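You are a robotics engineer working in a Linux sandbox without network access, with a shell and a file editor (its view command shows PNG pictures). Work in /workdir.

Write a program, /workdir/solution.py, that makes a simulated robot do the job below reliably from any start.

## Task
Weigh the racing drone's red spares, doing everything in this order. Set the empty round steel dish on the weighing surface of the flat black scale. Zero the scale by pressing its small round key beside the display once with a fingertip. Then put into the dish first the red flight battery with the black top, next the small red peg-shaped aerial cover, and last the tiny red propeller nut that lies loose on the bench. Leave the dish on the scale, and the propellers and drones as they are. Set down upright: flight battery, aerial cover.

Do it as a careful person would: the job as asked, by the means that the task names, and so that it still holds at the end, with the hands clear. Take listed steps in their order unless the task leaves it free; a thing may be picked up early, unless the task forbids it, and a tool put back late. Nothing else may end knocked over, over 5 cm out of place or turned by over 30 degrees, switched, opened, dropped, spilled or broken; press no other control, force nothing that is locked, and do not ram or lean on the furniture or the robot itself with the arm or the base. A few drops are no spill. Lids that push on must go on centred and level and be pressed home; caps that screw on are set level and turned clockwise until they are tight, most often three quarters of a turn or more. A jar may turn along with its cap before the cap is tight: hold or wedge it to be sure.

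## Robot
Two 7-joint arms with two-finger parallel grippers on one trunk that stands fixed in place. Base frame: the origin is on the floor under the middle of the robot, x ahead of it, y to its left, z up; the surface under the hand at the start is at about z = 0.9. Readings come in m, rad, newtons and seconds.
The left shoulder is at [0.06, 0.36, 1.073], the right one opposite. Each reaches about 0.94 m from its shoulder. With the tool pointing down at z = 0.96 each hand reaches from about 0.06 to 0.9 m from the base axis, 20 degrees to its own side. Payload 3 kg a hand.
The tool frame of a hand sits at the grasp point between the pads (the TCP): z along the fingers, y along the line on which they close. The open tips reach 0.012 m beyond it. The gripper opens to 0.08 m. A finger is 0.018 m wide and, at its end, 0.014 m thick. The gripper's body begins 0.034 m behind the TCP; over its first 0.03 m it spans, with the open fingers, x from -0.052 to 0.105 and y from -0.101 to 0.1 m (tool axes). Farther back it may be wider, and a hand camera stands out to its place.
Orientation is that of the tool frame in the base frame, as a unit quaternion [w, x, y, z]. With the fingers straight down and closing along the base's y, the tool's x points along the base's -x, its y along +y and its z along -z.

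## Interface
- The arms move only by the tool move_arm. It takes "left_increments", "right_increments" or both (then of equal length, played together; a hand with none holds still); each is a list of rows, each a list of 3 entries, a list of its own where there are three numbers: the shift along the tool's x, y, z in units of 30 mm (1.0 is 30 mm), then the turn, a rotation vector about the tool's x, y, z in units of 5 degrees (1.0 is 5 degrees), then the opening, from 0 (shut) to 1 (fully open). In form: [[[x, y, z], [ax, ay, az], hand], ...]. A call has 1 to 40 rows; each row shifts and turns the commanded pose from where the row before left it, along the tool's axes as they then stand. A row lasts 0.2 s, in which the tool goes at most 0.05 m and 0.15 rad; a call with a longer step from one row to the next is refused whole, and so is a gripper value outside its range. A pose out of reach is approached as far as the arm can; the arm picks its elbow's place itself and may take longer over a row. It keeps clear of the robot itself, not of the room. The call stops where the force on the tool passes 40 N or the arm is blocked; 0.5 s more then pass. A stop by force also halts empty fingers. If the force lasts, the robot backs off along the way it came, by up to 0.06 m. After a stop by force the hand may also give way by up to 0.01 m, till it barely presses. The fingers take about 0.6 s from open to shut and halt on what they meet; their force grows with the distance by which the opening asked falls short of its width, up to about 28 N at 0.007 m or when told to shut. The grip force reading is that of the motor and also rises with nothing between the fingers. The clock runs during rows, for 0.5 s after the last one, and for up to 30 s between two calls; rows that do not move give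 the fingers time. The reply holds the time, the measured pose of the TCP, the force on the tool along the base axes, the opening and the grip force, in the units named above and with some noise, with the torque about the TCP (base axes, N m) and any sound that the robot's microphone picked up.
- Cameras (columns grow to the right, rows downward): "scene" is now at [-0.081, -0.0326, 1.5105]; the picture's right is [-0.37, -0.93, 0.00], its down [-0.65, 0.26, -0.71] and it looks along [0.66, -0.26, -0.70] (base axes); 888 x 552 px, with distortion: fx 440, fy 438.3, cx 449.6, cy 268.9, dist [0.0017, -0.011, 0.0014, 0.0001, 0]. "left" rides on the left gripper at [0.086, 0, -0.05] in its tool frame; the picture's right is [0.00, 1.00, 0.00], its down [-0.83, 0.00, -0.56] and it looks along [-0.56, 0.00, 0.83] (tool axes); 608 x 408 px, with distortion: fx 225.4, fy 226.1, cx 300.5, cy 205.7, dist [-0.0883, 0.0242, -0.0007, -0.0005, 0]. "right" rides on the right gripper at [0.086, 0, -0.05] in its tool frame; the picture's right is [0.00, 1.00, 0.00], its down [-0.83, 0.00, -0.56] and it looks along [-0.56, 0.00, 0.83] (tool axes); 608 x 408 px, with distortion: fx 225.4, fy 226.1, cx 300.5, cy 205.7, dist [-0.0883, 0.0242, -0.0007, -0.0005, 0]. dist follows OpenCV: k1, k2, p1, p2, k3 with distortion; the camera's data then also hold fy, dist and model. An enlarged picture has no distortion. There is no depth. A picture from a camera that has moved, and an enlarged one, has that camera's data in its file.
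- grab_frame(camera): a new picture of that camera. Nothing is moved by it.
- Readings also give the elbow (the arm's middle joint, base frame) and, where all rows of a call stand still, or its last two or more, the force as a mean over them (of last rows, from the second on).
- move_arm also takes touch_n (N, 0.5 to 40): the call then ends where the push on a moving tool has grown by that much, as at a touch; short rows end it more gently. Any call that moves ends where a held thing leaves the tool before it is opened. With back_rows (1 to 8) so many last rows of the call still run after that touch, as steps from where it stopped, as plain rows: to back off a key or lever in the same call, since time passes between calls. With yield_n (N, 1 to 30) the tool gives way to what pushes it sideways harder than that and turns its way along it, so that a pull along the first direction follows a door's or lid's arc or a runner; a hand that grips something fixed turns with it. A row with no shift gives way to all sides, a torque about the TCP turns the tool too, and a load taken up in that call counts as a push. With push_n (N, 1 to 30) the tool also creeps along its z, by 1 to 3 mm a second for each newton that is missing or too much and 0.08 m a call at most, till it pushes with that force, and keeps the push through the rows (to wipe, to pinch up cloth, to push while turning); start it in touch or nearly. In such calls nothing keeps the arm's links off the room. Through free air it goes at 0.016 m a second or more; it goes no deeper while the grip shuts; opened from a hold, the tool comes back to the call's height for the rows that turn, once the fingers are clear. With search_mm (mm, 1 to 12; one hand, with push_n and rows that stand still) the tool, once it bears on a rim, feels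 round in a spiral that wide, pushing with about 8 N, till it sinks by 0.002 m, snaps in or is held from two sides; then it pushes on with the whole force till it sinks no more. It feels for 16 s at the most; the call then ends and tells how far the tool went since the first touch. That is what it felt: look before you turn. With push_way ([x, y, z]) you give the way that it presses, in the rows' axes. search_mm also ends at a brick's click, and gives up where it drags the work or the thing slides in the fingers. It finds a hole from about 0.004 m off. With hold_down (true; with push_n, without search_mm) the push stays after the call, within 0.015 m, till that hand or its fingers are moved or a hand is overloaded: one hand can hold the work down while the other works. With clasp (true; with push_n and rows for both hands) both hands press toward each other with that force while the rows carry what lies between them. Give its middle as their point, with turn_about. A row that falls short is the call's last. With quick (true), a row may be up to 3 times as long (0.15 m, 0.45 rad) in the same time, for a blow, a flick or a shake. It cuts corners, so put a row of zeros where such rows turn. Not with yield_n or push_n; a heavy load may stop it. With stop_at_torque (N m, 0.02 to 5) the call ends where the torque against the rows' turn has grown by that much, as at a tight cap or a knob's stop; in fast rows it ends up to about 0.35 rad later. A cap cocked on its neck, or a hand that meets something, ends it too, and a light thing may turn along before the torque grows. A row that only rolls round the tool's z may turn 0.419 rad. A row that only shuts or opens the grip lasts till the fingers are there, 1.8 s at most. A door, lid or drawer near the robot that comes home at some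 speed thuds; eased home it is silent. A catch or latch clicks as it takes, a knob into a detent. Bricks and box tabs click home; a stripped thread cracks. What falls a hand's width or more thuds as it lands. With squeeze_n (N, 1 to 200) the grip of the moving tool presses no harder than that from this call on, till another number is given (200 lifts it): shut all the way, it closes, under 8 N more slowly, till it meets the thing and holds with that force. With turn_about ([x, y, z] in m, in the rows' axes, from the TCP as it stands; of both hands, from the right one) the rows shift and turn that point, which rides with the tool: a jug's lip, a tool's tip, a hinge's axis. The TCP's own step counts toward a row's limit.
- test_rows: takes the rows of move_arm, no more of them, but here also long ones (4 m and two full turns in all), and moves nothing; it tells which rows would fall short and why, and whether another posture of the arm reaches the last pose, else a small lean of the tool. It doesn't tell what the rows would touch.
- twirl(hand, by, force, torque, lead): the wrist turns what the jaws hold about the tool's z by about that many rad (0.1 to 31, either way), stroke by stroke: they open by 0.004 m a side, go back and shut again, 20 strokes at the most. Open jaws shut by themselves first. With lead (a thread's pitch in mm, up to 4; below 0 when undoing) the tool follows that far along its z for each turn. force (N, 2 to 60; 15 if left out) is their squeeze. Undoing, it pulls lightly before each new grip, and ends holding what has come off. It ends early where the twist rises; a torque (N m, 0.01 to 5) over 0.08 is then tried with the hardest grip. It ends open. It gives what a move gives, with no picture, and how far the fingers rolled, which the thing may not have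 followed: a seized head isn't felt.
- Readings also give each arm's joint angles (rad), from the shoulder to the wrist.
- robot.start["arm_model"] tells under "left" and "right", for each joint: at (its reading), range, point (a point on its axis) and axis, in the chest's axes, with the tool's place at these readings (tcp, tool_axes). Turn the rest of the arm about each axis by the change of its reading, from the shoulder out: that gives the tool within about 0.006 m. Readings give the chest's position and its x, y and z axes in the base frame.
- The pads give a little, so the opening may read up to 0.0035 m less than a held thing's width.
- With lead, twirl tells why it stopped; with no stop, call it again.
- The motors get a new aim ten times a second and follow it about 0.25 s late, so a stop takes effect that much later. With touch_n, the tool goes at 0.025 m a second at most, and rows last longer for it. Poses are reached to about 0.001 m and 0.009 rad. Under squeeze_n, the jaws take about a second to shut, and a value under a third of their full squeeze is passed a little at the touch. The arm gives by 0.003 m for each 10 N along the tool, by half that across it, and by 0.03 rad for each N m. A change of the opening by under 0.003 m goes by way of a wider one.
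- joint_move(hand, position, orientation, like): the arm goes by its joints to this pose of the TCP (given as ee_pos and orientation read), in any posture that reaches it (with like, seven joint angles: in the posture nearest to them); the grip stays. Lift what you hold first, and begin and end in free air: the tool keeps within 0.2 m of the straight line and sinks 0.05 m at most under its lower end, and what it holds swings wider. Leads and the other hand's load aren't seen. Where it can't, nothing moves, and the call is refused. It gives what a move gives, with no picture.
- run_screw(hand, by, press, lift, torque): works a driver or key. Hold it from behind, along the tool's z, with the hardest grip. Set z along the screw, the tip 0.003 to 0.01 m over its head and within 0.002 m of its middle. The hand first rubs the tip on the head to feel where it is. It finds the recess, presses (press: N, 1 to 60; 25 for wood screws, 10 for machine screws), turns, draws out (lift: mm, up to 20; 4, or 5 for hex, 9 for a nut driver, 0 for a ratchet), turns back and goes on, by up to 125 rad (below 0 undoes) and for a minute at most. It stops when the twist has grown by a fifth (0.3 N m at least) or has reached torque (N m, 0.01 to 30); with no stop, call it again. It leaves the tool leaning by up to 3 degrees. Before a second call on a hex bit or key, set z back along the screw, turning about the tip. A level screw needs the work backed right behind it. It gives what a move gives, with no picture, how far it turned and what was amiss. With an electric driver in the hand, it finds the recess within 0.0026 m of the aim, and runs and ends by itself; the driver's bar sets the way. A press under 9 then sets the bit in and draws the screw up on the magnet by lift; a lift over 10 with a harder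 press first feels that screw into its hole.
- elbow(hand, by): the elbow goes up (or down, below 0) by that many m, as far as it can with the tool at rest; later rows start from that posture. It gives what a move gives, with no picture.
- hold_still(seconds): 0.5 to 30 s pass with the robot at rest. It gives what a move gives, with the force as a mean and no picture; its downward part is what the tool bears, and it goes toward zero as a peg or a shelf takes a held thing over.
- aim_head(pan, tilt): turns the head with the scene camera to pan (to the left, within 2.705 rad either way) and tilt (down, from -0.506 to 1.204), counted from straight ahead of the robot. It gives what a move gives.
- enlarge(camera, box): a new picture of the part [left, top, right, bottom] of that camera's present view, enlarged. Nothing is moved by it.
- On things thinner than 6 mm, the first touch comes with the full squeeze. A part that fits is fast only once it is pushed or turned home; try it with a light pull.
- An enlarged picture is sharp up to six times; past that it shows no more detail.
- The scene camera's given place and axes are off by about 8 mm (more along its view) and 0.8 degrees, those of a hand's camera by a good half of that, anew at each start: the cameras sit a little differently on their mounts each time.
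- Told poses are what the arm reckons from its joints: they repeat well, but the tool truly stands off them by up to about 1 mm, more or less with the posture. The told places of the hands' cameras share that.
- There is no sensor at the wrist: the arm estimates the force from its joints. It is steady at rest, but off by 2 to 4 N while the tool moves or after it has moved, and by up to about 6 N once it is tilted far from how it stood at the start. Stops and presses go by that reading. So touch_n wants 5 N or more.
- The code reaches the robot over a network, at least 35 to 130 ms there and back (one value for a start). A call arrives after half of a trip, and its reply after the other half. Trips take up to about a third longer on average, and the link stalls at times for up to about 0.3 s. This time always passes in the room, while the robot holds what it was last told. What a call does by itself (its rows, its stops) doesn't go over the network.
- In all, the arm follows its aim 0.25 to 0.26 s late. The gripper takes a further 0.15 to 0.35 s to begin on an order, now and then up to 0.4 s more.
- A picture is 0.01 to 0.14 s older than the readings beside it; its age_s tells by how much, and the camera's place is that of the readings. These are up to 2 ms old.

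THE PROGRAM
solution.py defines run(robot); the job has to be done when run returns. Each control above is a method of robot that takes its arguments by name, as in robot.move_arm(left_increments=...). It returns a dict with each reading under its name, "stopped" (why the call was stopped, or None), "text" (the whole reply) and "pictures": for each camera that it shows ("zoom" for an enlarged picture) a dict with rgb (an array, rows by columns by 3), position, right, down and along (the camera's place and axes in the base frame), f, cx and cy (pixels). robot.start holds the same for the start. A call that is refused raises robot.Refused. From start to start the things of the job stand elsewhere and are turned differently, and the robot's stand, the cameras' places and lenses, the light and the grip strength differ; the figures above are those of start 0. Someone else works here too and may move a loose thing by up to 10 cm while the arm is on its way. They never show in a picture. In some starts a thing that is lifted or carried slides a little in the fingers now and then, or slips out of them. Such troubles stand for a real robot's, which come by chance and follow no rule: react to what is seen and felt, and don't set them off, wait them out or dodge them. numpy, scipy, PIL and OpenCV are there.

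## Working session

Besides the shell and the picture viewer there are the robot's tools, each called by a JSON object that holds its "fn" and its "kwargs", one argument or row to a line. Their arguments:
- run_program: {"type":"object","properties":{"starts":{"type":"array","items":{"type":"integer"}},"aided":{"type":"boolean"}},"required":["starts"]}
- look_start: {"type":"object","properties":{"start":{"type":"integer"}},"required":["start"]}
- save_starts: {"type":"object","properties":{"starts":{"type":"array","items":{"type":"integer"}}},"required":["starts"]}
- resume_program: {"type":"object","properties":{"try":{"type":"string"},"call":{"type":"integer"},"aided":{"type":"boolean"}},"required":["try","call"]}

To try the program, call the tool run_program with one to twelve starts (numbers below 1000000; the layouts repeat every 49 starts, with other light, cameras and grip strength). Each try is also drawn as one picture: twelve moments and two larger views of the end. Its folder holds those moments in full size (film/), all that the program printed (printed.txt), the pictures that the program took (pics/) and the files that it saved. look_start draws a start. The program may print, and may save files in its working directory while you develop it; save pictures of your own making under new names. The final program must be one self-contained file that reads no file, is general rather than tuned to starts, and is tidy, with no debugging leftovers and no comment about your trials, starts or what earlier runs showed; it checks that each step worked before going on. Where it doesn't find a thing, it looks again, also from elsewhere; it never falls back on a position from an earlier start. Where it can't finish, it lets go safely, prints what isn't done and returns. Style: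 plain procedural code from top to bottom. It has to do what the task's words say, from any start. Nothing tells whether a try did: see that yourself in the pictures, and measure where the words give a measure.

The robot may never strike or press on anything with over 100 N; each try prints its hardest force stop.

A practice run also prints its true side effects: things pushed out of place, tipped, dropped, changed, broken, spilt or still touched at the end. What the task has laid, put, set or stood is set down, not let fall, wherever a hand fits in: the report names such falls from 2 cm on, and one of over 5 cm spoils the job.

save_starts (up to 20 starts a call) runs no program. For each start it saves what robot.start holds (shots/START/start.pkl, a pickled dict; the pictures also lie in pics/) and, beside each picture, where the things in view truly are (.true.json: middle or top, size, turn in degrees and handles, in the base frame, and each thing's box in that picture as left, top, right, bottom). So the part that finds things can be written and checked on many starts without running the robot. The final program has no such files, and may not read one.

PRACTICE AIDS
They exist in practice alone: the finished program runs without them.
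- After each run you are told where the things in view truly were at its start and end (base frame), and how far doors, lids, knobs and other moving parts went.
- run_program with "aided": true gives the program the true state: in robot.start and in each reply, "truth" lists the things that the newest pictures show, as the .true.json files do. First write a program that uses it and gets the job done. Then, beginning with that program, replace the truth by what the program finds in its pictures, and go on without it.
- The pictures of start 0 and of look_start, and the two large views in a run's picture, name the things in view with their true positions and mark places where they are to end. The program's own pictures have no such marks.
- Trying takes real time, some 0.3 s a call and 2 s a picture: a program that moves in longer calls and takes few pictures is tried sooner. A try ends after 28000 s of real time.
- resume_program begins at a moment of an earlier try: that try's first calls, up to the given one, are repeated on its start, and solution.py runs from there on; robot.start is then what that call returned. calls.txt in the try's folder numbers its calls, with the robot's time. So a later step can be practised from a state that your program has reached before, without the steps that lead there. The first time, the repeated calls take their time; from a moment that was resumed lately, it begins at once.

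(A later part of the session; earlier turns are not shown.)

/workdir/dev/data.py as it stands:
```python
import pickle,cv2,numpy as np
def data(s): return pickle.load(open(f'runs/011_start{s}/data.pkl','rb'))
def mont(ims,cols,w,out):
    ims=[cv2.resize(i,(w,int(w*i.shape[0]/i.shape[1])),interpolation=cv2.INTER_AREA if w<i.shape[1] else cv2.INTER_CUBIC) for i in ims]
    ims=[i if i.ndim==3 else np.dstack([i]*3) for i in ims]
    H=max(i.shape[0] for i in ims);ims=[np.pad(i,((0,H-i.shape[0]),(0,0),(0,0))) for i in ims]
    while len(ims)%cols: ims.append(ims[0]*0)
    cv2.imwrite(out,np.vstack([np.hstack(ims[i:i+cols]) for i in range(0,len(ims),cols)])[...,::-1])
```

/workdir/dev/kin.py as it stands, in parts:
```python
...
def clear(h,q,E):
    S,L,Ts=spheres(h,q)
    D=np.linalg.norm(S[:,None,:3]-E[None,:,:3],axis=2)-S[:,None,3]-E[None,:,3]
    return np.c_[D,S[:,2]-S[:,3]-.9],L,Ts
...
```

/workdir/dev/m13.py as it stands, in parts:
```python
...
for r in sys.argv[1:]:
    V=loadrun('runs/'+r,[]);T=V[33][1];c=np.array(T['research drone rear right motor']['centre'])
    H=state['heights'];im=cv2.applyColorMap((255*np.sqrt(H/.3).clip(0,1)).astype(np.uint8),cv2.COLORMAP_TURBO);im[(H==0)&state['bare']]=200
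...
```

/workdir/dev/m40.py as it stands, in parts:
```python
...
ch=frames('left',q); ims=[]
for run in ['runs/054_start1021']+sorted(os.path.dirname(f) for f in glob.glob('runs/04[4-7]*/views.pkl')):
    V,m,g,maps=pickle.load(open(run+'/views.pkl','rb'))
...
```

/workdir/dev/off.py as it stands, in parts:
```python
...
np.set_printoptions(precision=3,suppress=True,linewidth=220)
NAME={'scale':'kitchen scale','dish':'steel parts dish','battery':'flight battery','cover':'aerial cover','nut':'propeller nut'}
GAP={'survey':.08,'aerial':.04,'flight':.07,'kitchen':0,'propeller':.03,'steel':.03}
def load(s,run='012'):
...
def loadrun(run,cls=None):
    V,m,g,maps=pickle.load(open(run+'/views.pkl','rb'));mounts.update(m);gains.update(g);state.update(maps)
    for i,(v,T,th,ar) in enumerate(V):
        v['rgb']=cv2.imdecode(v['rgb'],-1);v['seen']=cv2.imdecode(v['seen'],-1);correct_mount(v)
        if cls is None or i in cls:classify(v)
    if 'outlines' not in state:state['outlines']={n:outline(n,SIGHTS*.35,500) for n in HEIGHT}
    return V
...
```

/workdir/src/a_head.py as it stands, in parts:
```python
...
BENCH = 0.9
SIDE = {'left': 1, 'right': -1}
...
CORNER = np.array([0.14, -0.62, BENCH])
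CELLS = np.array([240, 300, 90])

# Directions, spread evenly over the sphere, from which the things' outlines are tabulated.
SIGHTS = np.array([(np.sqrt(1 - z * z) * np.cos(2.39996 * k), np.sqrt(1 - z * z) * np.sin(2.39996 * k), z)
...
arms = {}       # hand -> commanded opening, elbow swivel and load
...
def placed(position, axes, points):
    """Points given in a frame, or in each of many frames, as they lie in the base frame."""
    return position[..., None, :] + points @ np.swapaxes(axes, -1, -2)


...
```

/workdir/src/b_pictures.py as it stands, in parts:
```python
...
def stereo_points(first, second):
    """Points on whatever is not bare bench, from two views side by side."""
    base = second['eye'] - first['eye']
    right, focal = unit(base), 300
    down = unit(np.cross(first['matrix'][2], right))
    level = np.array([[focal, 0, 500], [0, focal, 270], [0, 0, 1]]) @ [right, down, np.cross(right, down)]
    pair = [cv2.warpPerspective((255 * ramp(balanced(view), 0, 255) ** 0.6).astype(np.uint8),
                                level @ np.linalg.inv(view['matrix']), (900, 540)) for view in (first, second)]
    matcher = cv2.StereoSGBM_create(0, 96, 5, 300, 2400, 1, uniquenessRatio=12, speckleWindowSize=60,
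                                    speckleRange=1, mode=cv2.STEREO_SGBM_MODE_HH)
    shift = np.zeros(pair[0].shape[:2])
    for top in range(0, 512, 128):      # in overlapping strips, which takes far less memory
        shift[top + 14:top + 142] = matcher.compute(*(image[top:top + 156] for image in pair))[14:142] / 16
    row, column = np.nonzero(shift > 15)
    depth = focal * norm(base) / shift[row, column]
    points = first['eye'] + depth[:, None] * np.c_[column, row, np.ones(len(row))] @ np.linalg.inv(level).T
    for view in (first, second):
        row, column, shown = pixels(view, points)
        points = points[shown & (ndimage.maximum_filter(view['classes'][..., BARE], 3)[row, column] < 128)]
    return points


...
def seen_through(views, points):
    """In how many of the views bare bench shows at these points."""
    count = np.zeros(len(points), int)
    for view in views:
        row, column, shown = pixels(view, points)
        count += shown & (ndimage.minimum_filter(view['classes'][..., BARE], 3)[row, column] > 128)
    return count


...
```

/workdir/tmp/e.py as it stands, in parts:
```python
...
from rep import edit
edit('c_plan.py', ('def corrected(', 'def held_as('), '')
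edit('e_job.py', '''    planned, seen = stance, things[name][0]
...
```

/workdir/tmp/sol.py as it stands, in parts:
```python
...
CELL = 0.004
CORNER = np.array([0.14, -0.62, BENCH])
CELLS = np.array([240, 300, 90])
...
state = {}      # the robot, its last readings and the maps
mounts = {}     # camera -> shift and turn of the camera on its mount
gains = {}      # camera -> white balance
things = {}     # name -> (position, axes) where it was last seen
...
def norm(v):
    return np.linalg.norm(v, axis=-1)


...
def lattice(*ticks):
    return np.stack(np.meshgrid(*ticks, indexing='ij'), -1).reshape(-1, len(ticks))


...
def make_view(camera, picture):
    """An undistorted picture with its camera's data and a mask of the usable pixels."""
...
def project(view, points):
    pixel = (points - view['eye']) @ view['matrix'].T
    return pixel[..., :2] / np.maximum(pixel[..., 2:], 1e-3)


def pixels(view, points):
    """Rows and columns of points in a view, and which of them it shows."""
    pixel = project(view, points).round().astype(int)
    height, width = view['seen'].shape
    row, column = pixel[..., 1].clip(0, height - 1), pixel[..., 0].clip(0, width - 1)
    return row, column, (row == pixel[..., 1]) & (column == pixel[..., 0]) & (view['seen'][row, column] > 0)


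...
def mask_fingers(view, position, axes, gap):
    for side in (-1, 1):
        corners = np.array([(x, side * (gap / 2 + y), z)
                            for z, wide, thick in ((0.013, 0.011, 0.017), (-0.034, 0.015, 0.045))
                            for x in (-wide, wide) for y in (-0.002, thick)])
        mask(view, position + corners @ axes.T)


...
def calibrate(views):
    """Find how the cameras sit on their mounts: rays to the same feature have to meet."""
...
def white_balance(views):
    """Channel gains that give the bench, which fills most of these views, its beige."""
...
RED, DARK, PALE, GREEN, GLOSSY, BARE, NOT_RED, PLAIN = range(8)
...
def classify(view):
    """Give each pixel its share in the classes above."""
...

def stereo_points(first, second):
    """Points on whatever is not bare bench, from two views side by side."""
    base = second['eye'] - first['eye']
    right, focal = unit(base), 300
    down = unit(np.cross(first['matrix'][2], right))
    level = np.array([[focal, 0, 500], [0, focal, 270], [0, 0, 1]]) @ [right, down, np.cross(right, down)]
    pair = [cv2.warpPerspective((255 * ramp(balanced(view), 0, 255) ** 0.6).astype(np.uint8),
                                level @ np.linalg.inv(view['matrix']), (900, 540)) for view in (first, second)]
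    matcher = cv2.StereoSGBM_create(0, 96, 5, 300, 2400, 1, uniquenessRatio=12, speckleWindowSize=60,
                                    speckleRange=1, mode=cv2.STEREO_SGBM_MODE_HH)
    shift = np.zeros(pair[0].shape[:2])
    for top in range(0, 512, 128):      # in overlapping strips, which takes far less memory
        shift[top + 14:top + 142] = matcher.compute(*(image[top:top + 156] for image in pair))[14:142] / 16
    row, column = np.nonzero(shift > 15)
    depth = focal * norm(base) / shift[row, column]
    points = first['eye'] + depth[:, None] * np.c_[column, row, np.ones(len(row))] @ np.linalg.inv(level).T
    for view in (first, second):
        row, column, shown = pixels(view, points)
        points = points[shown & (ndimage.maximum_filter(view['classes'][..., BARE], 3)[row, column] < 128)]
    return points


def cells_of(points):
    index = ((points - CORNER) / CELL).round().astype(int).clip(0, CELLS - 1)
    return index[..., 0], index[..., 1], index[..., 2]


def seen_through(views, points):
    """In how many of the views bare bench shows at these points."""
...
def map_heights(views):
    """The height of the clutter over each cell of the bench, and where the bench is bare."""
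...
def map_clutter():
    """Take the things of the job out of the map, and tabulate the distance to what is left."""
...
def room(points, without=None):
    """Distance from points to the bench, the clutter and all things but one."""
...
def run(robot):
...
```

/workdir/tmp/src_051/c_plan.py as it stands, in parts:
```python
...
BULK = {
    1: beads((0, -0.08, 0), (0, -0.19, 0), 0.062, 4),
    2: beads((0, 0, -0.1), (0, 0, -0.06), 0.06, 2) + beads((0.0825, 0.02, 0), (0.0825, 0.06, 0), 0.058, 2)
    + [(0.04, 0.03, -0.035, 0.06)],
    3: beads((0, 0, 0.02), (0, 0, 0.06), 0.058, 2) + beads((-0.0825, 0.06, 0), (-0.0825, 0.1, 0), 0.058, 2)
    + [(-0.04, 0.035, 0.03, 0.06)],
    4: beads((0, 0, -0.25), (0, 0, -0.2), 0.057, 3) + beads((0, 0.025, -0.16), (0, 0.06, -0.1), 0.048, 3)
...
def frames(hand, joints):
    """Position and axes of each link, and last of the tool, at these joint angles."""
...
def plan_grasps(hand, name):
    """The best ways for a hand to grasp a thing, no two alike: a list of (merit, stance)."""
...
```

View /workdir/tmp/a.png

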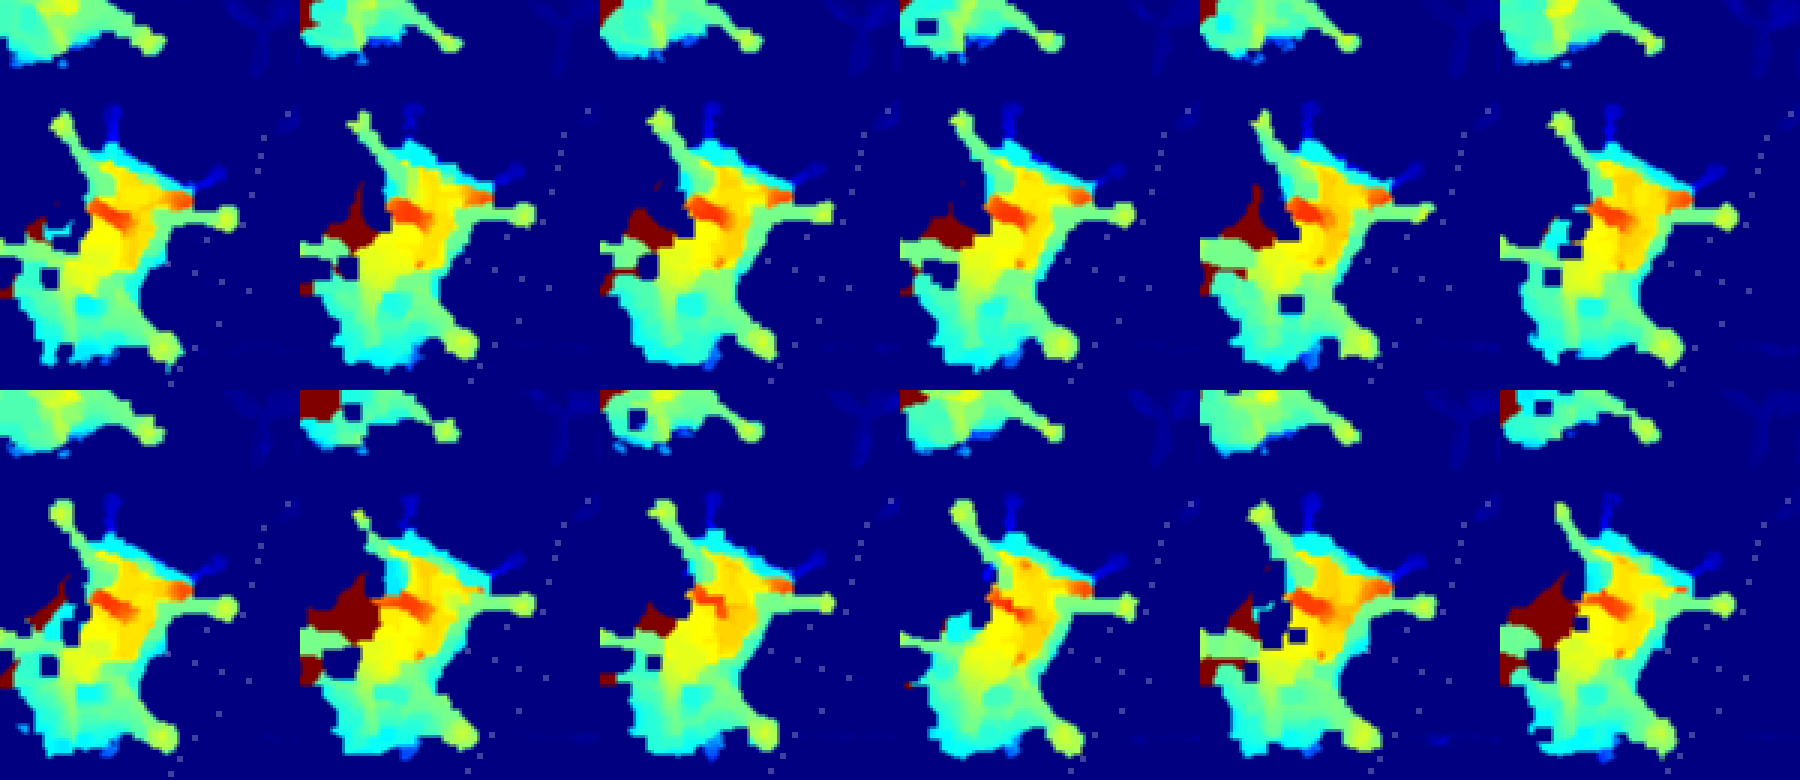

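```bash
cd /workdir && cat > dev/m41.py <<'E'
from off import *
V=loadrun('runs/054_start1021',cls=[])
P=np.array([.39,.30,1.11]); ims=[]
for i,(v,T,th,ar) in enumerate(V[:34]):
    r,c,s=pixels(v,P)
    if s and norm(v['eye']-P)<.7:
        k=0.11*v['lens'][0,0]/((P-v['eye'])@v['matrix'][2])/200;u=project(v,P)
        im=cv2.warpAffine((255*(v['rgb']/255)**.55).astype(np.uint8),np.array([[k,0,u[0]-200*k],[0,k,u[1]-200*k]]),(400,400),flags=cv2.WARP_INVERSE_MAP|cv2.INTER_CUBIC)
        cv2.putText(im,'%d %s'%(i,v['eye'].round(2)),(3,15),0,.5,(0,255,0));ims.append(im[...,::-1])
ims=ims[:12]
while len(ims)%4:ims.append(ims[0]*0)
cv2.imwrite('tmp/b.png',np.vstack([np.hstack(ims[i:i+4]) for i in range(0,len(ims),4)]))
H=state['heights']
print('y',(CORNER[1]+CELL*np.arange(205,260,2)).round(2))
for i in range(44,90,2):print('%.3f'%(CORNER[0]+CELL*i),' '.join('%3d'%(1000*H[i:i+2,j:j+2].max()) for j in range(205,260,2)))
print(V[34][1]['research drone'])
E
python dev/m41.py
```

```text
y [0.2  0.21 0.22 0.22 0.23 0.24 0.25 0.26 0.26 0.27 0.28 0.29 0.3  0.3  0.31 0.32 0.33 0.34 0.34 0.35 0.36 0.37 0.38 0.38 0.39 0.4  0.41 0.42]
0.316   0   0   0   0   0   0   0   0   0   0   0   0   0   0 116 120 152 160 156 144 144 168 168 160 160 164 164 160
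0.324   0   0   0   0   0   0   0   0   0   0   0   0   0   0 116 120 124 156 156 148 148 168 188 188 168 168 168 164
0.332   0   0   0   0   0   0   0   0   0   0   0   0   0   0 116 120 124 144 144 148 148 176 184 180 180 180 172 168
0.340   0   0   0   0   0   0   0   0   0   0   0   0   0 120 120 136 136 144 144 176 176 176 184 180 180 180 176 172
0.348   0   0   0   0   0   0   0   0   0   0   0   0   0 128 128 196 184 184 184 184 184 184 184 184 184 180 176 176
0.356   0   0   0   0   0   0   0   0   0   0 108 108 120 124 192 200 200 192 188 184 180 180 184 188 184 184 180 160
0.364   0   0   0   0   0   0   0   0   0   0 116 116 124 124 192 200 200 196 188 184 180 180 180 180 180 184 180 160
0.372   0   0   0   0   0   0   0   0   0   0 120 140 140 140 196 200 200 196 188 184 184 184 180 180 180 148 148 144
0.380   0   0   0   0   0   0   0   0   0   0 136 140 148 196 200 200 196 196 188 184 184 184 184 188 180   0   0   0
0.388   0   0   0   0   0   0   0   0   0 144 144 144 148 196 196 200 196 196 188 188 188 188 188 188 180   0   0   0
0.396   0   0   0   0   0   0   0   0   0 148 148 148 196 196 196 208 216 216 188 188 188 188 188 188   0   0 116 116
0.404 172 164   0   0   0   0   0   0   0 148 148 192 200 200 200 208 228 240 240 188 188 188 188   0   0   0 120 116
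0.412 172 164 152 148 144 144 144 148 148 148 148 156 196 196 216 220 232 240 240 244 192 192 188   0   0 116 112   0
0.420 176 156 152 148 148 148 148 148 148 148 148 156 196 196 204 216 240 244 248 244 244 240 192   0   0   0   0   0
0.428 168 152 148 148 148 148 148 232 216 216 156 156 200 200 204 204 236 248 248 244 244 240 236 204   0   0   0   0
0.436 156   0   0   0   0 236 240 240 232 220 208 204 204 204 204 196 196 196 196 244 244 240 236 204   0   0   0   0
0.444   0   0   0   0   0 236 240 232 232 220 212 208 196 192 192 192 192 196 196 188 188 236 232 132   0   0   0   0
0.452   0   0   0   0   0 116 232 232 224 216 208 196 196 192 192 192 192 196 196 148 148 148 136 128   0   0   0   0
0.460   0   0  28  32  36 108 116 116 116 124 156 192 196 196 196 196 196 196 184 148 148 148 136   0   0   0   0   0
0.468  16  24  32  32  32  52  52  40 116 124 124 148 152 152 200 196 196 196 184 148 148 148 144   0   0   0   0   0
0.476  24  28  28  20   0   0   0   0   0  48 120 148 152 148 148 200 196 196 192 188 148 148 144 140   0   0   0   0
0.484  24  20  20   0   0   0   0   0   0   0   0  44 116 116 112 112 192 192 196 196 188 148 148 140 140   0   0   0
0.492   0  12   0   0   0   0   0   0   0   0   0   0   0 116 112 112 112 112 196 192 188 184 152 144 140   0   0   0
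{'name': 'research drone', 'centre': [0.399, 0.356, 1.032], 'size': [0.349, 0.354, 0.263], 'yaw': -91.0, 'tilt': 0, 'foot_top_z': [0.9, 1.163]}
```

View /workdir/tmp/b.png

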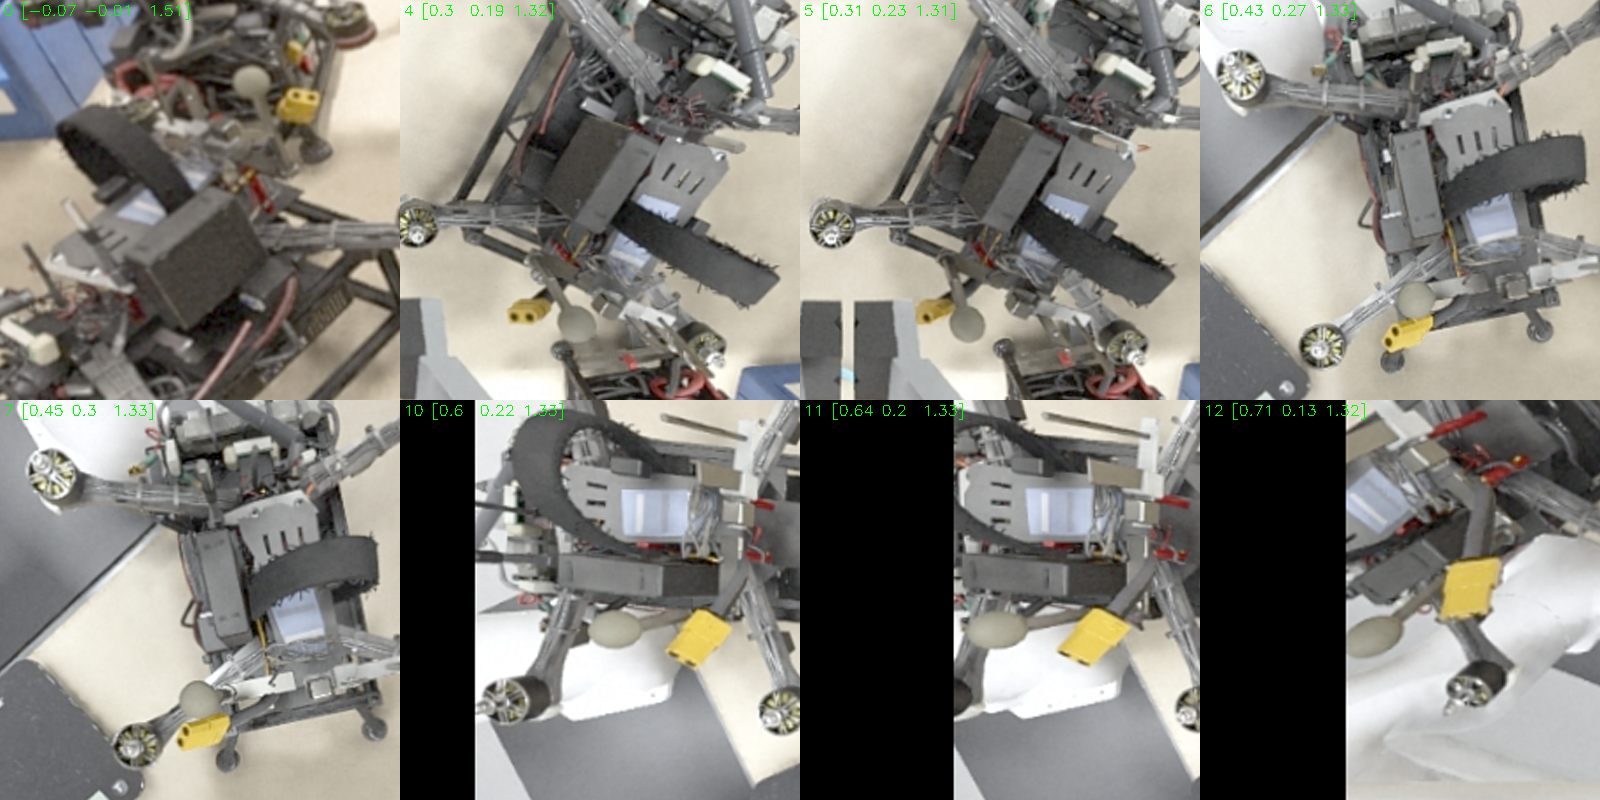

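```bash
cd /workdir && cat > dev/m42.py <<'E'
from off import *
import os,inspect
from multiprocessing import Pool
s=inspect.getsource(stereo_points).replace("shown & (ndimage.maximum_filter(view['classes'][..., BARE], 3)[row, column] < 128)","shown").replace('def stereo_points','def raw_points')
exec(s)
def one(run):
    cv2.setNumThreads(1)
    V=loadrun(run,cls=range(34)); T=V[34][1]
    views=[v[0] for v in V[2:34]]
    P=[raw_points(a,b).astype(np.float32) for a,b in zip(views[::2],views[1::2])]
    P=[p[p[:,2]>.95] for p in P]
    pickle.dump(P,open('tmp/rawall_%s.pkl'%os.path.basename(run),'wb'))
    off=np.r_[np.array(T['kitchen scale']['centre'][:2])-[.35,.06],0]
    hits,votes=np.zeros(CELLS,np.uint8),np.zeros(CELLS,np.uint8)
    for p in P:
        hit=np.zeros(CELLS,np.uint8);hit[cells_of(p[((p>CORNER)&(p<CORNER+CELL*CELLS)).all(1)])]=1;hits+=hit;votes+=ndimage.maximum_filter(hit,(1,1,3))
    things.clear();things.update(V[34][2]);map_heights(views);map_clutter()
    out=run+'\n'
    cells=np.argwhere((votes>=2)&(2*hits>ndimage.maximum_filter(hits,(1,1,5))))
    X=CORNER+CELL*cells; cells=cells[room(X)>.012]
    G=np.zeros(CELLS,bool);G[tuple(cells.T)]=1;L,n=ndimage.label(G,np.ones((3,3,3)));l=L[tuple(cells.T)]
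    for k in np.argsort(-np.bincount(l))[:6]:
        c=cells[l==k]
        if len(c)>5:
            x=CORNER+CELL*c;out+='   n%d v%d n3 %d %s top %.3f room %.0f thr %.1f\n'%(len(c),votes[tuple(c.T)].max(),(votes[tuple(c.T)]>2).sum(),x.mean(0)-off,x[:,2].max(),1000*room(x).max(),seen_through(views,x).mean())
    return out
runs=['runs/054_start1021','runs/054_start1019']+sorted(os.path.dirname(f) for f in glob.glob('runs/04[4-7]*/views.pkl'))[::2]
with Pool(3) as p:print(''.join(p.map(one,runs)))
E
nproc; free -g | head -2; python dev/m42.py
```

```text
2
               total        used        free      shared  buff/cache   available
Mem:               3           0           2           0           0           3
runs/054_start1021
   n87 v6 n3 34 [ 0.426 -0.246  0.957] top 0.968 room 36 thr 2.6
   n73 v6 n3 26 [ 0.394 -0.278  0.962] top 0.980 room 45 thr 2.6
   n59 v5 n3 37 [ 0.459 -0.377  1.027] top 1.036 room 23 thr 3.8
   n43 v3 n3 2 [ 0.467 -0.267  0.968] top 0.988 room 29 thr 14.7
   n39 v3 n3 13 [0.434 0.269 1.157] top 1.164 room 31 thr 4.2
   n28 v4 n3 5 [ 0.429 -0.198  0.957] top 0.968 room 30 thr 1.3
runs/054_start1019
   n104 v4 n3 35 [ 0.315 -0.226  0.956] top 0.972 room 41 thr 4.2
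   n53 v4 n3 20 [ 0.407 -0.28   0.962] top 0.976 room 39 thr 10.0
   n48 v5 n3 20 [ 0.479 -0.398  0.961] top 0.972 room 22 thr 12.0
   n46 v4 n3 21 [0.503 0.421 1.041] top 1.048 room 23 thr 9.7
   n43 v5 n3 20 [ 0.369 -0.284  0.958] top 0.968 room 40 thr 5.9
   n32 v2 n3 0 [0.433 0.269 1.152] top 1.160 room 28 thr 3.8
runs/044_start12
   n73 v3 n3 2 [ 0.336 -0.183  0.958] top 0.968 room 44 thr 1.4
   n44 v4 n3 23 [ 0.47  -0.306  0.957] top 0.972 room 28 thr 10.2
   n39 v5 n3 17 [ 0.567 -0.332  0.984] top 0.992 room 20 thr 15.8
   n27 v2 n3 0 [ 0.317 -0.413  1.101] top 1.108 room 36 thr 1.3
   n22 v3 n3 8 [ 0.313 -0.261  0.958] top 0.964 room 22 thr 8.4
   n22 v3 n3 7 [ 0.264 -0.304  0.963] top 0.972 room 28 thr 7.5
runs/044_start25
   n218 v5 n3 87 [ 0.335 -0.185  0.957] top 0.972 room 47 thr 2.5
   n124 v4 n3 32 [ 0.534 -0.371  0.974] top 0.984 room 32 thr 12.2
   n41 v4 n3 10 [ 0.381 -0.157  0.957] top 0.964 room 27 thr 3.0
   n39 v4 n3 6 [ 0.338 -0.278  0.956] top 0.964 room 24 thr 7.4
   n26 v4 n3 7 [ 0.469 -0.311  0.956] top 0.964 room 24 thr 10.0
   n24 v4 n3 9 [ 0.511 -0.26   0.966] top 0.976 room 14 thr 13.1
runs/045_start0
   n78 v5 n3 34 [ 0.376 -0.28   0.96 ] top 0.980 room 45 thr 3.4
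   n62 v5 n3 55 [0.435 0.271 1.153] top 1.160 room 24 thr 5.9
   n51 v2 n3 0 [ 0.342 -0.328  0.966] top 0.988 room 34 thr 11.5
   n35 v3 n3 7 [ 0.433 -0.202  0.958] top 0.964 room 31 thr 4.5
   n32 v2 n3 0 [ 0.315 -0.41   1.101] top 1.104 room 26 thr 2.3
   n32 v3 n3 4 [ 0.563 -0.374  0.965] top 0.980 room 28 thr 11.3
runs/045_start3
   n183 v4 n3 39 [ 0.366 -0.195  0.957] top 0.968 room 46 thr 2.8
   n39 v3 n3 2 [ 0.535 -0.315  0.982] top 0.988 room 20 thr 14.7
   n34 v4 n3 13 [ 0.254 -0.192  0.956] top 0.964 room 31 thr 0.6
   n29 v2 n3 0 [0.352 0.372 1.112] top 1.120 room 32 thr 1.4
   n28 v2 n3 0 [0.435 0.271 1.153] top 1.160 room 31 thr 3.7
   n26 v4 n3 7 [ 0.469 -0.275  0.97 ] top 0.980 room 23 thr 15.5
runs/045_start6
   n111 v4 n3 26 [ 0.395 -0.277  0.962] top 0.984 room 50 thr 5.3
   n103 v5 n3 21 [ 0.515 -0.257  0.969] top 1.004 room 32 thr 15.8
   n64 v4 n3 19 [ 0.352 -0.165  0.958] top 0.976 room 49 thr 0.3
   n63 v4 n3 9 [ 0.341 -0.271  0.959] top 0.972 room 42 thr 5.2
   n55 v3 n3 25 [0.432 0.27  1.154] top 1.164 room 29 thr 5.1
   n53 v5 n3 23 [ 0.314 -0.183  0.956] top 0.968 room 32 thr 2.6
runs/046_start14
   n144 v6 n3 43 [ 0.383 -0.288  0.957] top 0.972 room 38 thr 7.8
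   n92 v3 n3 24 [ 0.327 -0.183  0.955] top 0.968 room 42 thr 2.4
   n47 v3 n3 4 [ 0.516 -0.278  0.988] top 0.996 room 27 thr 14.6
   n34 v3 n3 12 [ 0.404 -0.156  0.961] top 0.976 room 34 thr 7.1
   n32 v5 n3 19 [ 0.47  -0.309  0.957] top 0.968 room 23 thr 10.6
   n26 v2 n3 0 [0.437 0.272 1.152] top 1.156 room 27 thr 3.2
runs/046_start5
   n124 v5 n3 54 [ 0.393 -0.282  0.958] top 0.972 room 39 thr 5.9
   n37 v3 n3 12 [0.435 0.269 1.156] top 1.164 room 29 thr 4.4
   n24 v3 n3 8 [ 0.315 -0.417  1.099] top 1.104 room 22 thr 2.1
   n23 v4 n3 11 [ 0.47  -0.313  0.963] top 0.972 room 20 thr 12.4
   n22 v5 n3 8 [0.565 0.415 1.043] top 1.052 room 20 thr 5.7
   n21 v3 n3 4 [ 0.385 -0.167  0.953] top 0.956 room 28 thr 0.0
runs/047_start13
   n130 v5 n3 58 [ 0.334 -0.181  0.954] top 0.964 room 44 thr 1.7
   n59 v4 n3 28 [ 0.337 -0.273  0.957] top 0.980 room 41 thr 5.5
   n30 v3 n3 8 [0.881 0.385 0.959] top 0.964 room 40 thr 6.7
   n28 v3 n3 11 [ 0.421 -0.241  0.955] top 0.964 room 34 thr 0.4
   n26 v2 n3 0 [0.489 0.357 1.122] top 1.140 room 45 thr 2.3
   n19 v3 n3 6 [0.482 0.337 1.118] top 1.124 room 27 thr 2.9
runs/047_start5
   n90 v4 n3 25 [ 0.439 -0.228  0.958] top 0.968 room 36 thr 5.1
   n60 v6 n3 11 [ 0.391 -0.285  0.961] top 0.980 room 45 thr 7.2
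   n45 v3 n3 20 [0.435 0.269 1.155] top 1.164 room 27 thr 4.4
   n41 v5 n3 12 [ 0.375 -0.171  0.954] top 0.960 room 44 thr 0.1
   n39 v3 n3 6 [ 0.476 -0.409  0.973] top 0.992 room 23 thr 9.1
   n33 v3 n3 7 [0.355 0.499 1.039] top 1.056 room 20 thr 6.0
```

```bash
cd /workdir && grep -ho "the arm was blocked[^;]*" runs/*/log.txt | sort | uniq -c; grep -l "the arm was blocked" runs/*/log.txt | tr '\n' ' '; echo; cat dev/motor.py; grep -h "pick cover l" runs/044*/log.txt runs/049*/log.txt runs/050*/log.txt runs/047*/log.txt runs/046*/log.txt runs/045*/log.txt
```

```text
     20 the arm was blocked (forearm on something outside)
runs/020_start12/log.txt runs/026_start12/log.txt runs/026_start25/log.txt runs/037_start15/log.txt runs/049_start1005/log.txt 
import pickle,sys,numpy as np
for r in sys.argv[1:]:
    try:V=pickle.load(open(r+'/views.pkl','rb'))[0]
    except Exception:continue
    out=[]
    for i in range(1,len(V)):
        for n,t in V[i][1].items():
            o=V[i-1][1].get(n)
            if o and 'motor' in n:
                d=np.linalg.norm(np.subtract(o['centre'],t['centre']))
                if d>.0015 or abs(o.get('now',0)-t.get('now',0))>1:out.append('v%d %s %.0fmm %.0fdeg'%(i,n.replace(' drone','').replace(' motor',''),d*1e3,t.get('now',0)-o.get('now',0)))
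    if out:print(r[5:],'; '.join(out[:4]))
  103 pick cover l [0.9194, 0.0238, 0.9215] y166 l53 b12 s86 [82  9  9 35 28 46  5  6]
  101 pick cover l [0.9209, 0.026, 0.9226] y165 l52 b7 s82 [76  4  5 37 28 40  2  5]
   99 pick cover l [0.9198, 0.0234, 0.9229] y166 l54 b12 s86 [81  9  9 34 21 37  5  6]
   96 pick cover l [0.9209, 0.0262, 0.9214] y166 l54 b12 s84 [81  3  3 34 22 40  3  6]
   99 pick cover l [0.9199, 0.0251, 0.9245] y165 l52 b12 s87 [78  9  9 39 32 44  5  6]
  104 pick cover l [0.9195, 0.023, 0.9225] y166 l53 b6 s86 [78  7  8 33 22 37  4  5]
  103 pick cover l [0.9199, 0.0236, 0.9226] y167 l54 b4 s85 [81  7  6 24 15 37  4  3]
  297 pick cover l [0.8761, 0.023, 0.926] y155 l29 b5 s22 [53 41 28 40 98 72 18  6]
   95 pick cover l [0.927, 0.0729, 0.926] y177 l43 b9 s44 [89 54 26 48 56 55 14  6]
  358 pick cover l [0.9257, 0.0733, 0.9229] y-178 l43 b9 s30 [87 26 26 43 55 46 14  6]
  288 pick cover l [0.9234, 0.0719, 0.9259] y178 l43 b8 s31 [94 25 25 46 57 45 14  7]
```

```bash
cd /workdir && cat > dev/sub.py <<'E'
def sub(f,a,b):
    f='/workdir/src/'+f; s=open(f).read(); assert s.count(a)==1,(f,a,s.count(a)); open(f,'w').write(s.replace(a,b))
E
cd dev && python - <<'E'
from sub import sub
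sub('a_head.py','''CELLS = np.array([240, 300, 90])
''','''CELLS = np.array([240, 300, 90])
ALOFT = BENCH + 0.2     # what is seen above this is not the bench, even if it has its colour
''')
sub('b_pictures.py','''        points = points[shown & (ndimage.maximum_filter(view['classes'][..., BARE], 3)[row, column] < 128)]
''','''        bare = ndimage.maximum_filter(view['classes'][..., BARE], 3)[row, column] >= 128
        points = points[shown & (~bare | (points[:, 2] > ALOFT))]
''')
sub('b_pictures.py','''    return count
''','''    return count * (points[:, 2] < ALOFT)
''')
sub('c_plan.py','''    + [(-0.04, 0.035, 0.03, 0.06)],''','''    + [(-0.04, 0.035, 0.03, 0.06), (-0.028, 0.033, 0.04, 0.058)],''')
E
cd .. && cat > dev/m43.py <<'E'
from off import *
import os
from multiprocessing import Pool
q=np.array([0.56, 1.059, -0.412, 0.873, 0.267, 1.009, -2.878]);ch=frames('left',q)
def one(run):
    cv2.setNumThreads(1)
    V=loadrun(run,cls=range(34)); T=V[34][1]
    views=[v[0] for v in V[2:34]]
    off=np.r_[np.array(T['kitchen scale']['centre'][:2])-[.35,.06],0]
    out=run[5:];H=[]
    for al in (9,1.1):
        sol.ALOFT=al;things.clear();things.update(V[34][2]);map_heights(views);map_clutter();H.append(state['heights'].copy())
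        sp=np.array(BULK[3]);out+=' | blocked %3.0f'%(1000*(room(placed(*ch[3],sp[:,:3])+off)-sp[:,3]).min())
        for h in SIDE:
            sol.rng=np.random.default_rng(0);out+=' %s %5.2f'%(h[0],max([m for m,_ in plan_grasps(h,'cover')],default=-9))
    im=cv2.applyColorMap((H[1]/.36*255).clip(0,255).astype(np.uint8),cv2.COLORMAP_JET);im[H[1]>ndimage.maximum_filter(H[0],3)+.012]=255
    return out,im[::-1,::-1]
runs=['runs/054_start1021','runs/054_start1019']+sorted(os.path.dirname(f) for f in glob.glob('runs/04[4-9]*/views.pkl')+glob.glob('runs/050*/views.pkl'))
arms.update({h:{'padding':0.} for h in SIDE})
with Pool(2) as p:R=p.map(one,runs)
print('\n'.join(r[0] for r in R));ims=[r[1] for r in R]
while len(ims)%6:ims.append(ims[0]*0)
cv2.imwrite('tmp/a.png',np.vstack([np.hstack(ims[i:i+6]) for i in range(0,len(ims),6)]))
E
python dev/m43.py
```

```text
multiprocessing.pool.RemoteTraceback: 
"""
Traceback (most recent call last):
  File "/workdir/dev/m43.py", line 9, in one
    off=np.r_[np.array(T['kitchen scale']['centre'][:2])-[.35,.06],0]
                       ~^^^^^^^^^^^^^^^^^
KeyError: 'kitchen scale'
"""

The above exception was the direct cause of the following exception:

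Traceback (most recent call last):
  File "/workdir/dev/m43.py", line 20, in <module>
    with Pool(2) as p:R=p.map(one,runs)
                        ~~~~~^^^^^^^^^^
KeyError: 'kitchen scale'
```

View /workdir/tmp/a.png

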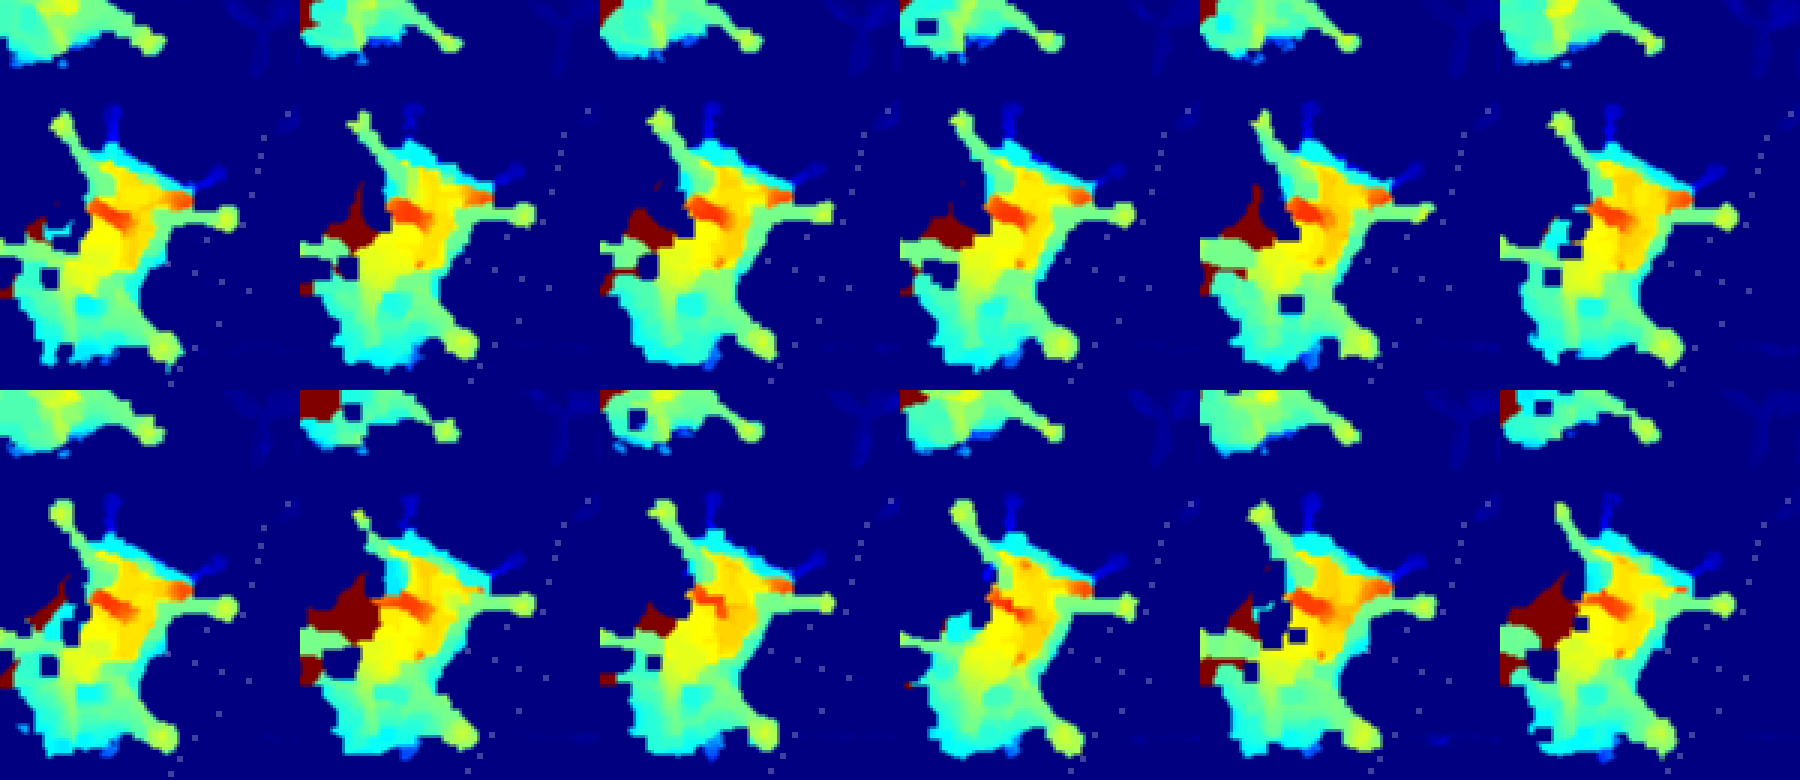

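```bash
cd /workdir && sed -i "s/np.array(T\['kitchen scale'\]\['centre'\]\[:2\])/V[34][2]['scale'][0][:2]/" dev/m43.py && python dev/m43.py 2>&1 | tail -40
```

```text
054_start1021 | blocked  10 l  0.18 r -0.18 | blocked  -2 l  0.20 r -0.18
054_start1019 | blocked  13 l -9.00 r  0.21 | blocked  -3 l -9.00 r  0.21
044_start12 | blocked  14 l -0.89 r -9.00 | blocked   6 l -0.89 r -9.00
044_start15 | blocked  10 l -1.27 r -9.00 | blocked  -6 l -1.27 r -9.00
044_start25 | blocked  12 l -0.95 r -9.00 | blocked   9 l -0.95 r -9.00
044_start74 | blocked  10 l -1.39 r -9.00 | blocked  -5 l -1.39 r -9.00
045_start0 | blocked  13 l  0.69 r  0.79 | blocked  -3 l  0.68 r  0.79
045_start21 | blocked  12 l  0.37 r  0.29 | blocked  -2 l  0.36 r  0.29
045_start3 | blocked  13 l  0.54 r -9.00 | blocked   0 l  0.54 r -9.00
045_start35 | blocked  10 l -9.00 r -0.01 | blocked  -3 l -9.00 r -0.01
045_start6 | blocked  12 l  0.09 r  0.61 | blocked  -3 l  0.09 r  0.61
045_start9 | blocked  12 l  0.69 r  0.48 | blocked  -3 l  0.69 r  0.48
046_start14 | blocked  15 l  0.60 r -9.00 | blocked   3 l  0.60 r -9.00
046_start39 | blocked  12 l -9.00 r -0.02 | blocked  -5 l -9.00 r -0.02
046_start5 | blocked  13 l  0.83 r  0.77 | blocked  -3 l  0.77 r  0.77
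046_start8 | blocked   7 l  0.06 r  0.73 | blocked  -1 l  0.06 r  0.73
047_start13 | blocked  12 l  0.66 r  0.55 | blocked  -6 l  0.66 r  0.55
047_start16 | blocked  11 l  0.51 r -9.00 | blocked   2 l  0.51 r -9.00
047_start5 | blocked  11 l  0.82 r  0.78 | blocked  -2 l  0.77 r  0.78
047_start8 | blocked   4 l -0.00 r  0.79 | blocked  -4 l -0.00 r  0.79
049_start1005 | blocked  12 l -0.90 r -9.00 | blocked  -6 l -0.90 r -9.00
050_start12 | blocked  14 l -1.05 r -9.00 | blocked  -3 l -1.05 r -9.00
050_start25 | blocked  12 l -1.10 r -9.00 | blocked  -1 l -1.10 r -9.00
```

View /workdir/tmp/a.png

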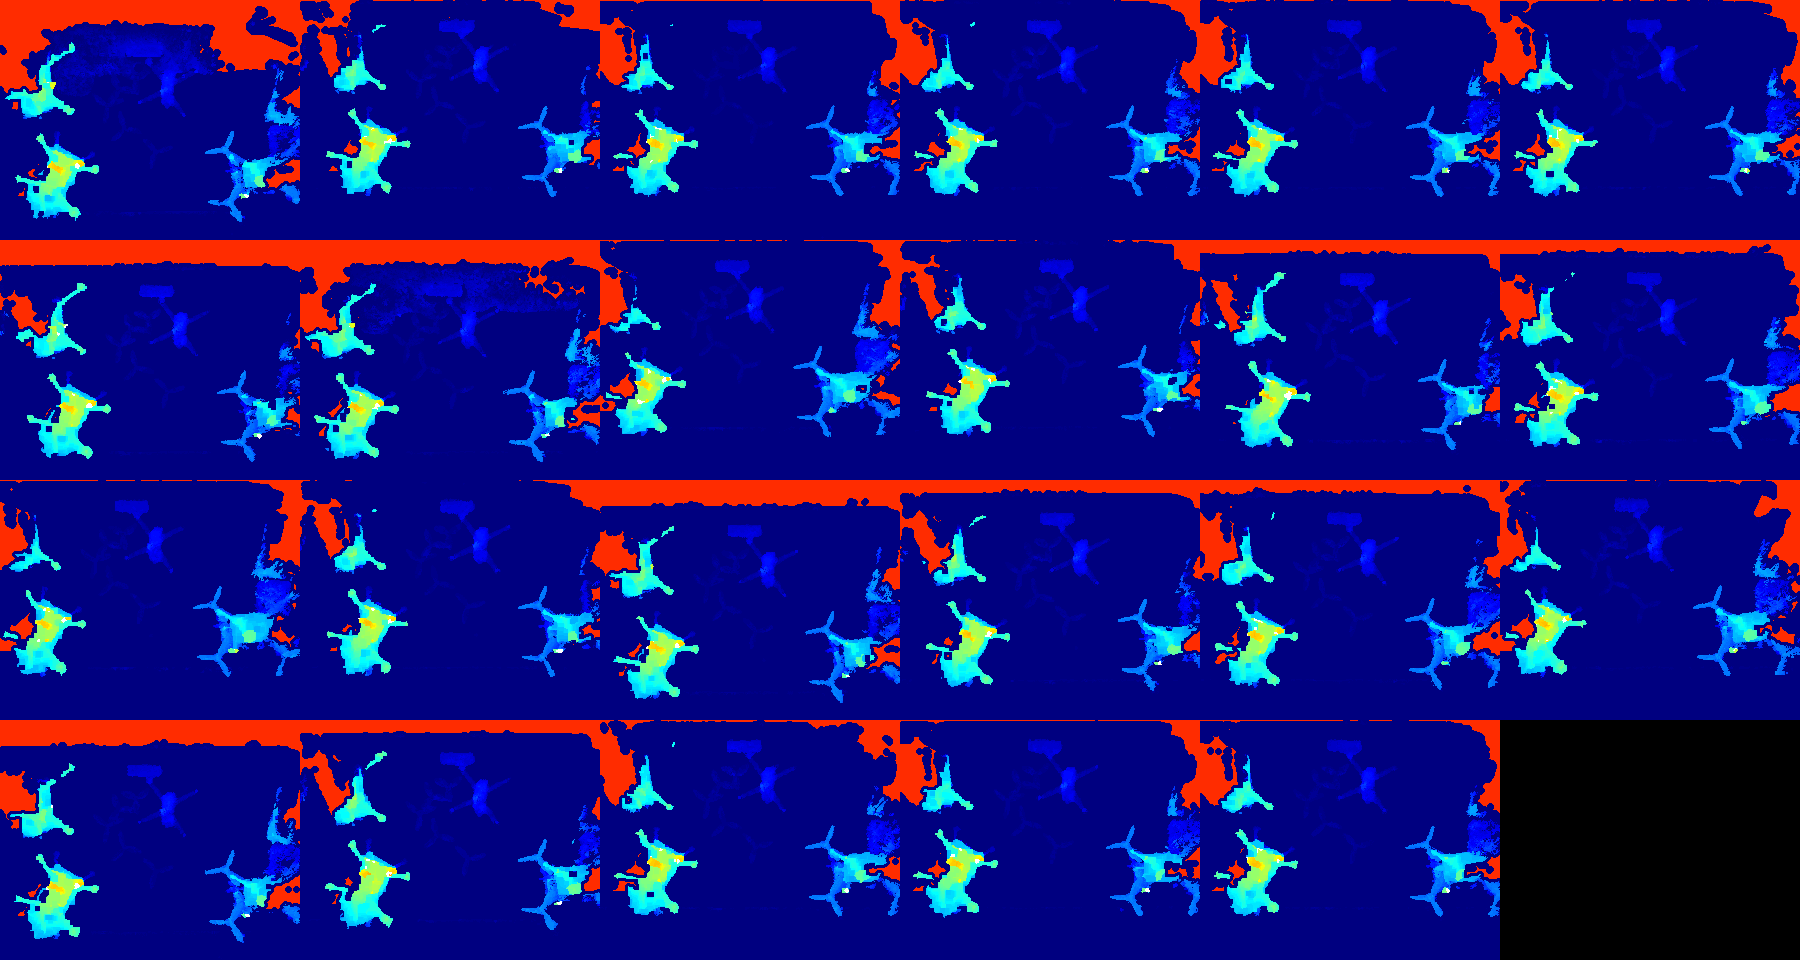

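```bash
cd /workdir && cat > dev/fromrun.py <<'E'
from off import *
import os,json
def survey_views(run):
    fs=sorted(glob.glob(run+'/pics/*.png'));fs=[f for f in fs if not os.path.basename(f).startswith('000')]
    mounts.update({c:np.zeros(6) for c in ('scene','left','right')});V=[]
    for f in fs[:34]:V.append(view_of(f))
    calibrate(V)
    for c in mounts:gains[c]=white_balance([v for v in V if v['camera']==c])
    for v in V:classify(v)
    return V,fs
def view_of(f):
    j=json.load(open(f[:-4]+'.json'));j['rgb']=cv2.imread(f)[...,::-1].copy();c=f[:-4].split('_')[-1].replace('zoom','scene')
    v=make_view(c,j)
    if c!='scene':R=v['axes']@np.array([[0,1,0],[-.829,0,-.559],[-.559,0,.829]]);mask_fingers(v,v['position']-R@[.086,0,-.05],R,.004)
    return v
E
cat > dev/m44.py <<'E'
from fromrun import *
mounts.update({c:np.zeros(6) for c in ('scene','left','right')})
X=lattice(np.arange(.3,1.0,.01),np.arange(-.3,.3,.01),[BENCH]);o=[]
for run in sorted(glob.glob('runs/04[4-8]_*')+glob.glob('runs/05[12]_*')):
    fs=[f for f in sorted(glob.glob(run+'/pics/*.png')) if not os.path.basename(f).startswith('000')][2:34:2]
    if len(fs)<16:continue
    n=s=0
    for f in fs:
        v=view_of(f);r,c,sh=pixels(v,X);n=n+sh;s=s+(sh&(v['rgb'][r,c].min(1)>238))
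    sat=(s>.6*n)&(n>1);o.append('%s %.2f%s'%(run[5:].replace('start',''),sat.mean(),' x>%.2f'%np.percentile(X[sat,0],3) if sat.mean()>.02 else ''))
print(' | '.join(o))
E
python dev/m44.py
```

```text
044_12 0.00 | 044_15 0.00 | 044_25 0.00 | 044_74 0.00 | 045_0 0.00 | 045_21 0.02 | 045_3 0.00 | 045_35 0.00 | 045_6 0.00 | 045_9 0.00 | 046_14 0.00 | 046_39 0.00 | 046_5 0.00 | 046_8 0.00 | 047_13 0.00 | 047_16 0.00 | 047_5 0.00 | 047_8 0.00 | 048_1000 0.00 | 048_1001 0.00 | 048_1002 0.00 | 048_1003 0.00 | 048_1005 0.00 | 048_1006 0.00 | 048_1007 0.00 | 048_79 0.00 | 048_82 0.00 | 051_1008 0.03 x>0.82 | 051_1009 0.00 | 051_1010 0.00 | 051_1011 0.00 | 051_1012 0.00 | 051_1013 0.00 | 051_1014 0.00 | 051_1015 0.00 | 051_1016 0.00 | 051_1017 0.00 | 052_1018 0.06 x>0.87 | 052_1019 0.00 | 052_1020 0.00 | 052_1021 0.23 x>0.76 | 052_1022 0.00 | 052_1023 0.00 | 052_1024 0.00 | 052_1026 0.00 | 052_1041 0.00 | 052_1044 0.00 | 052_1054 0.01
```

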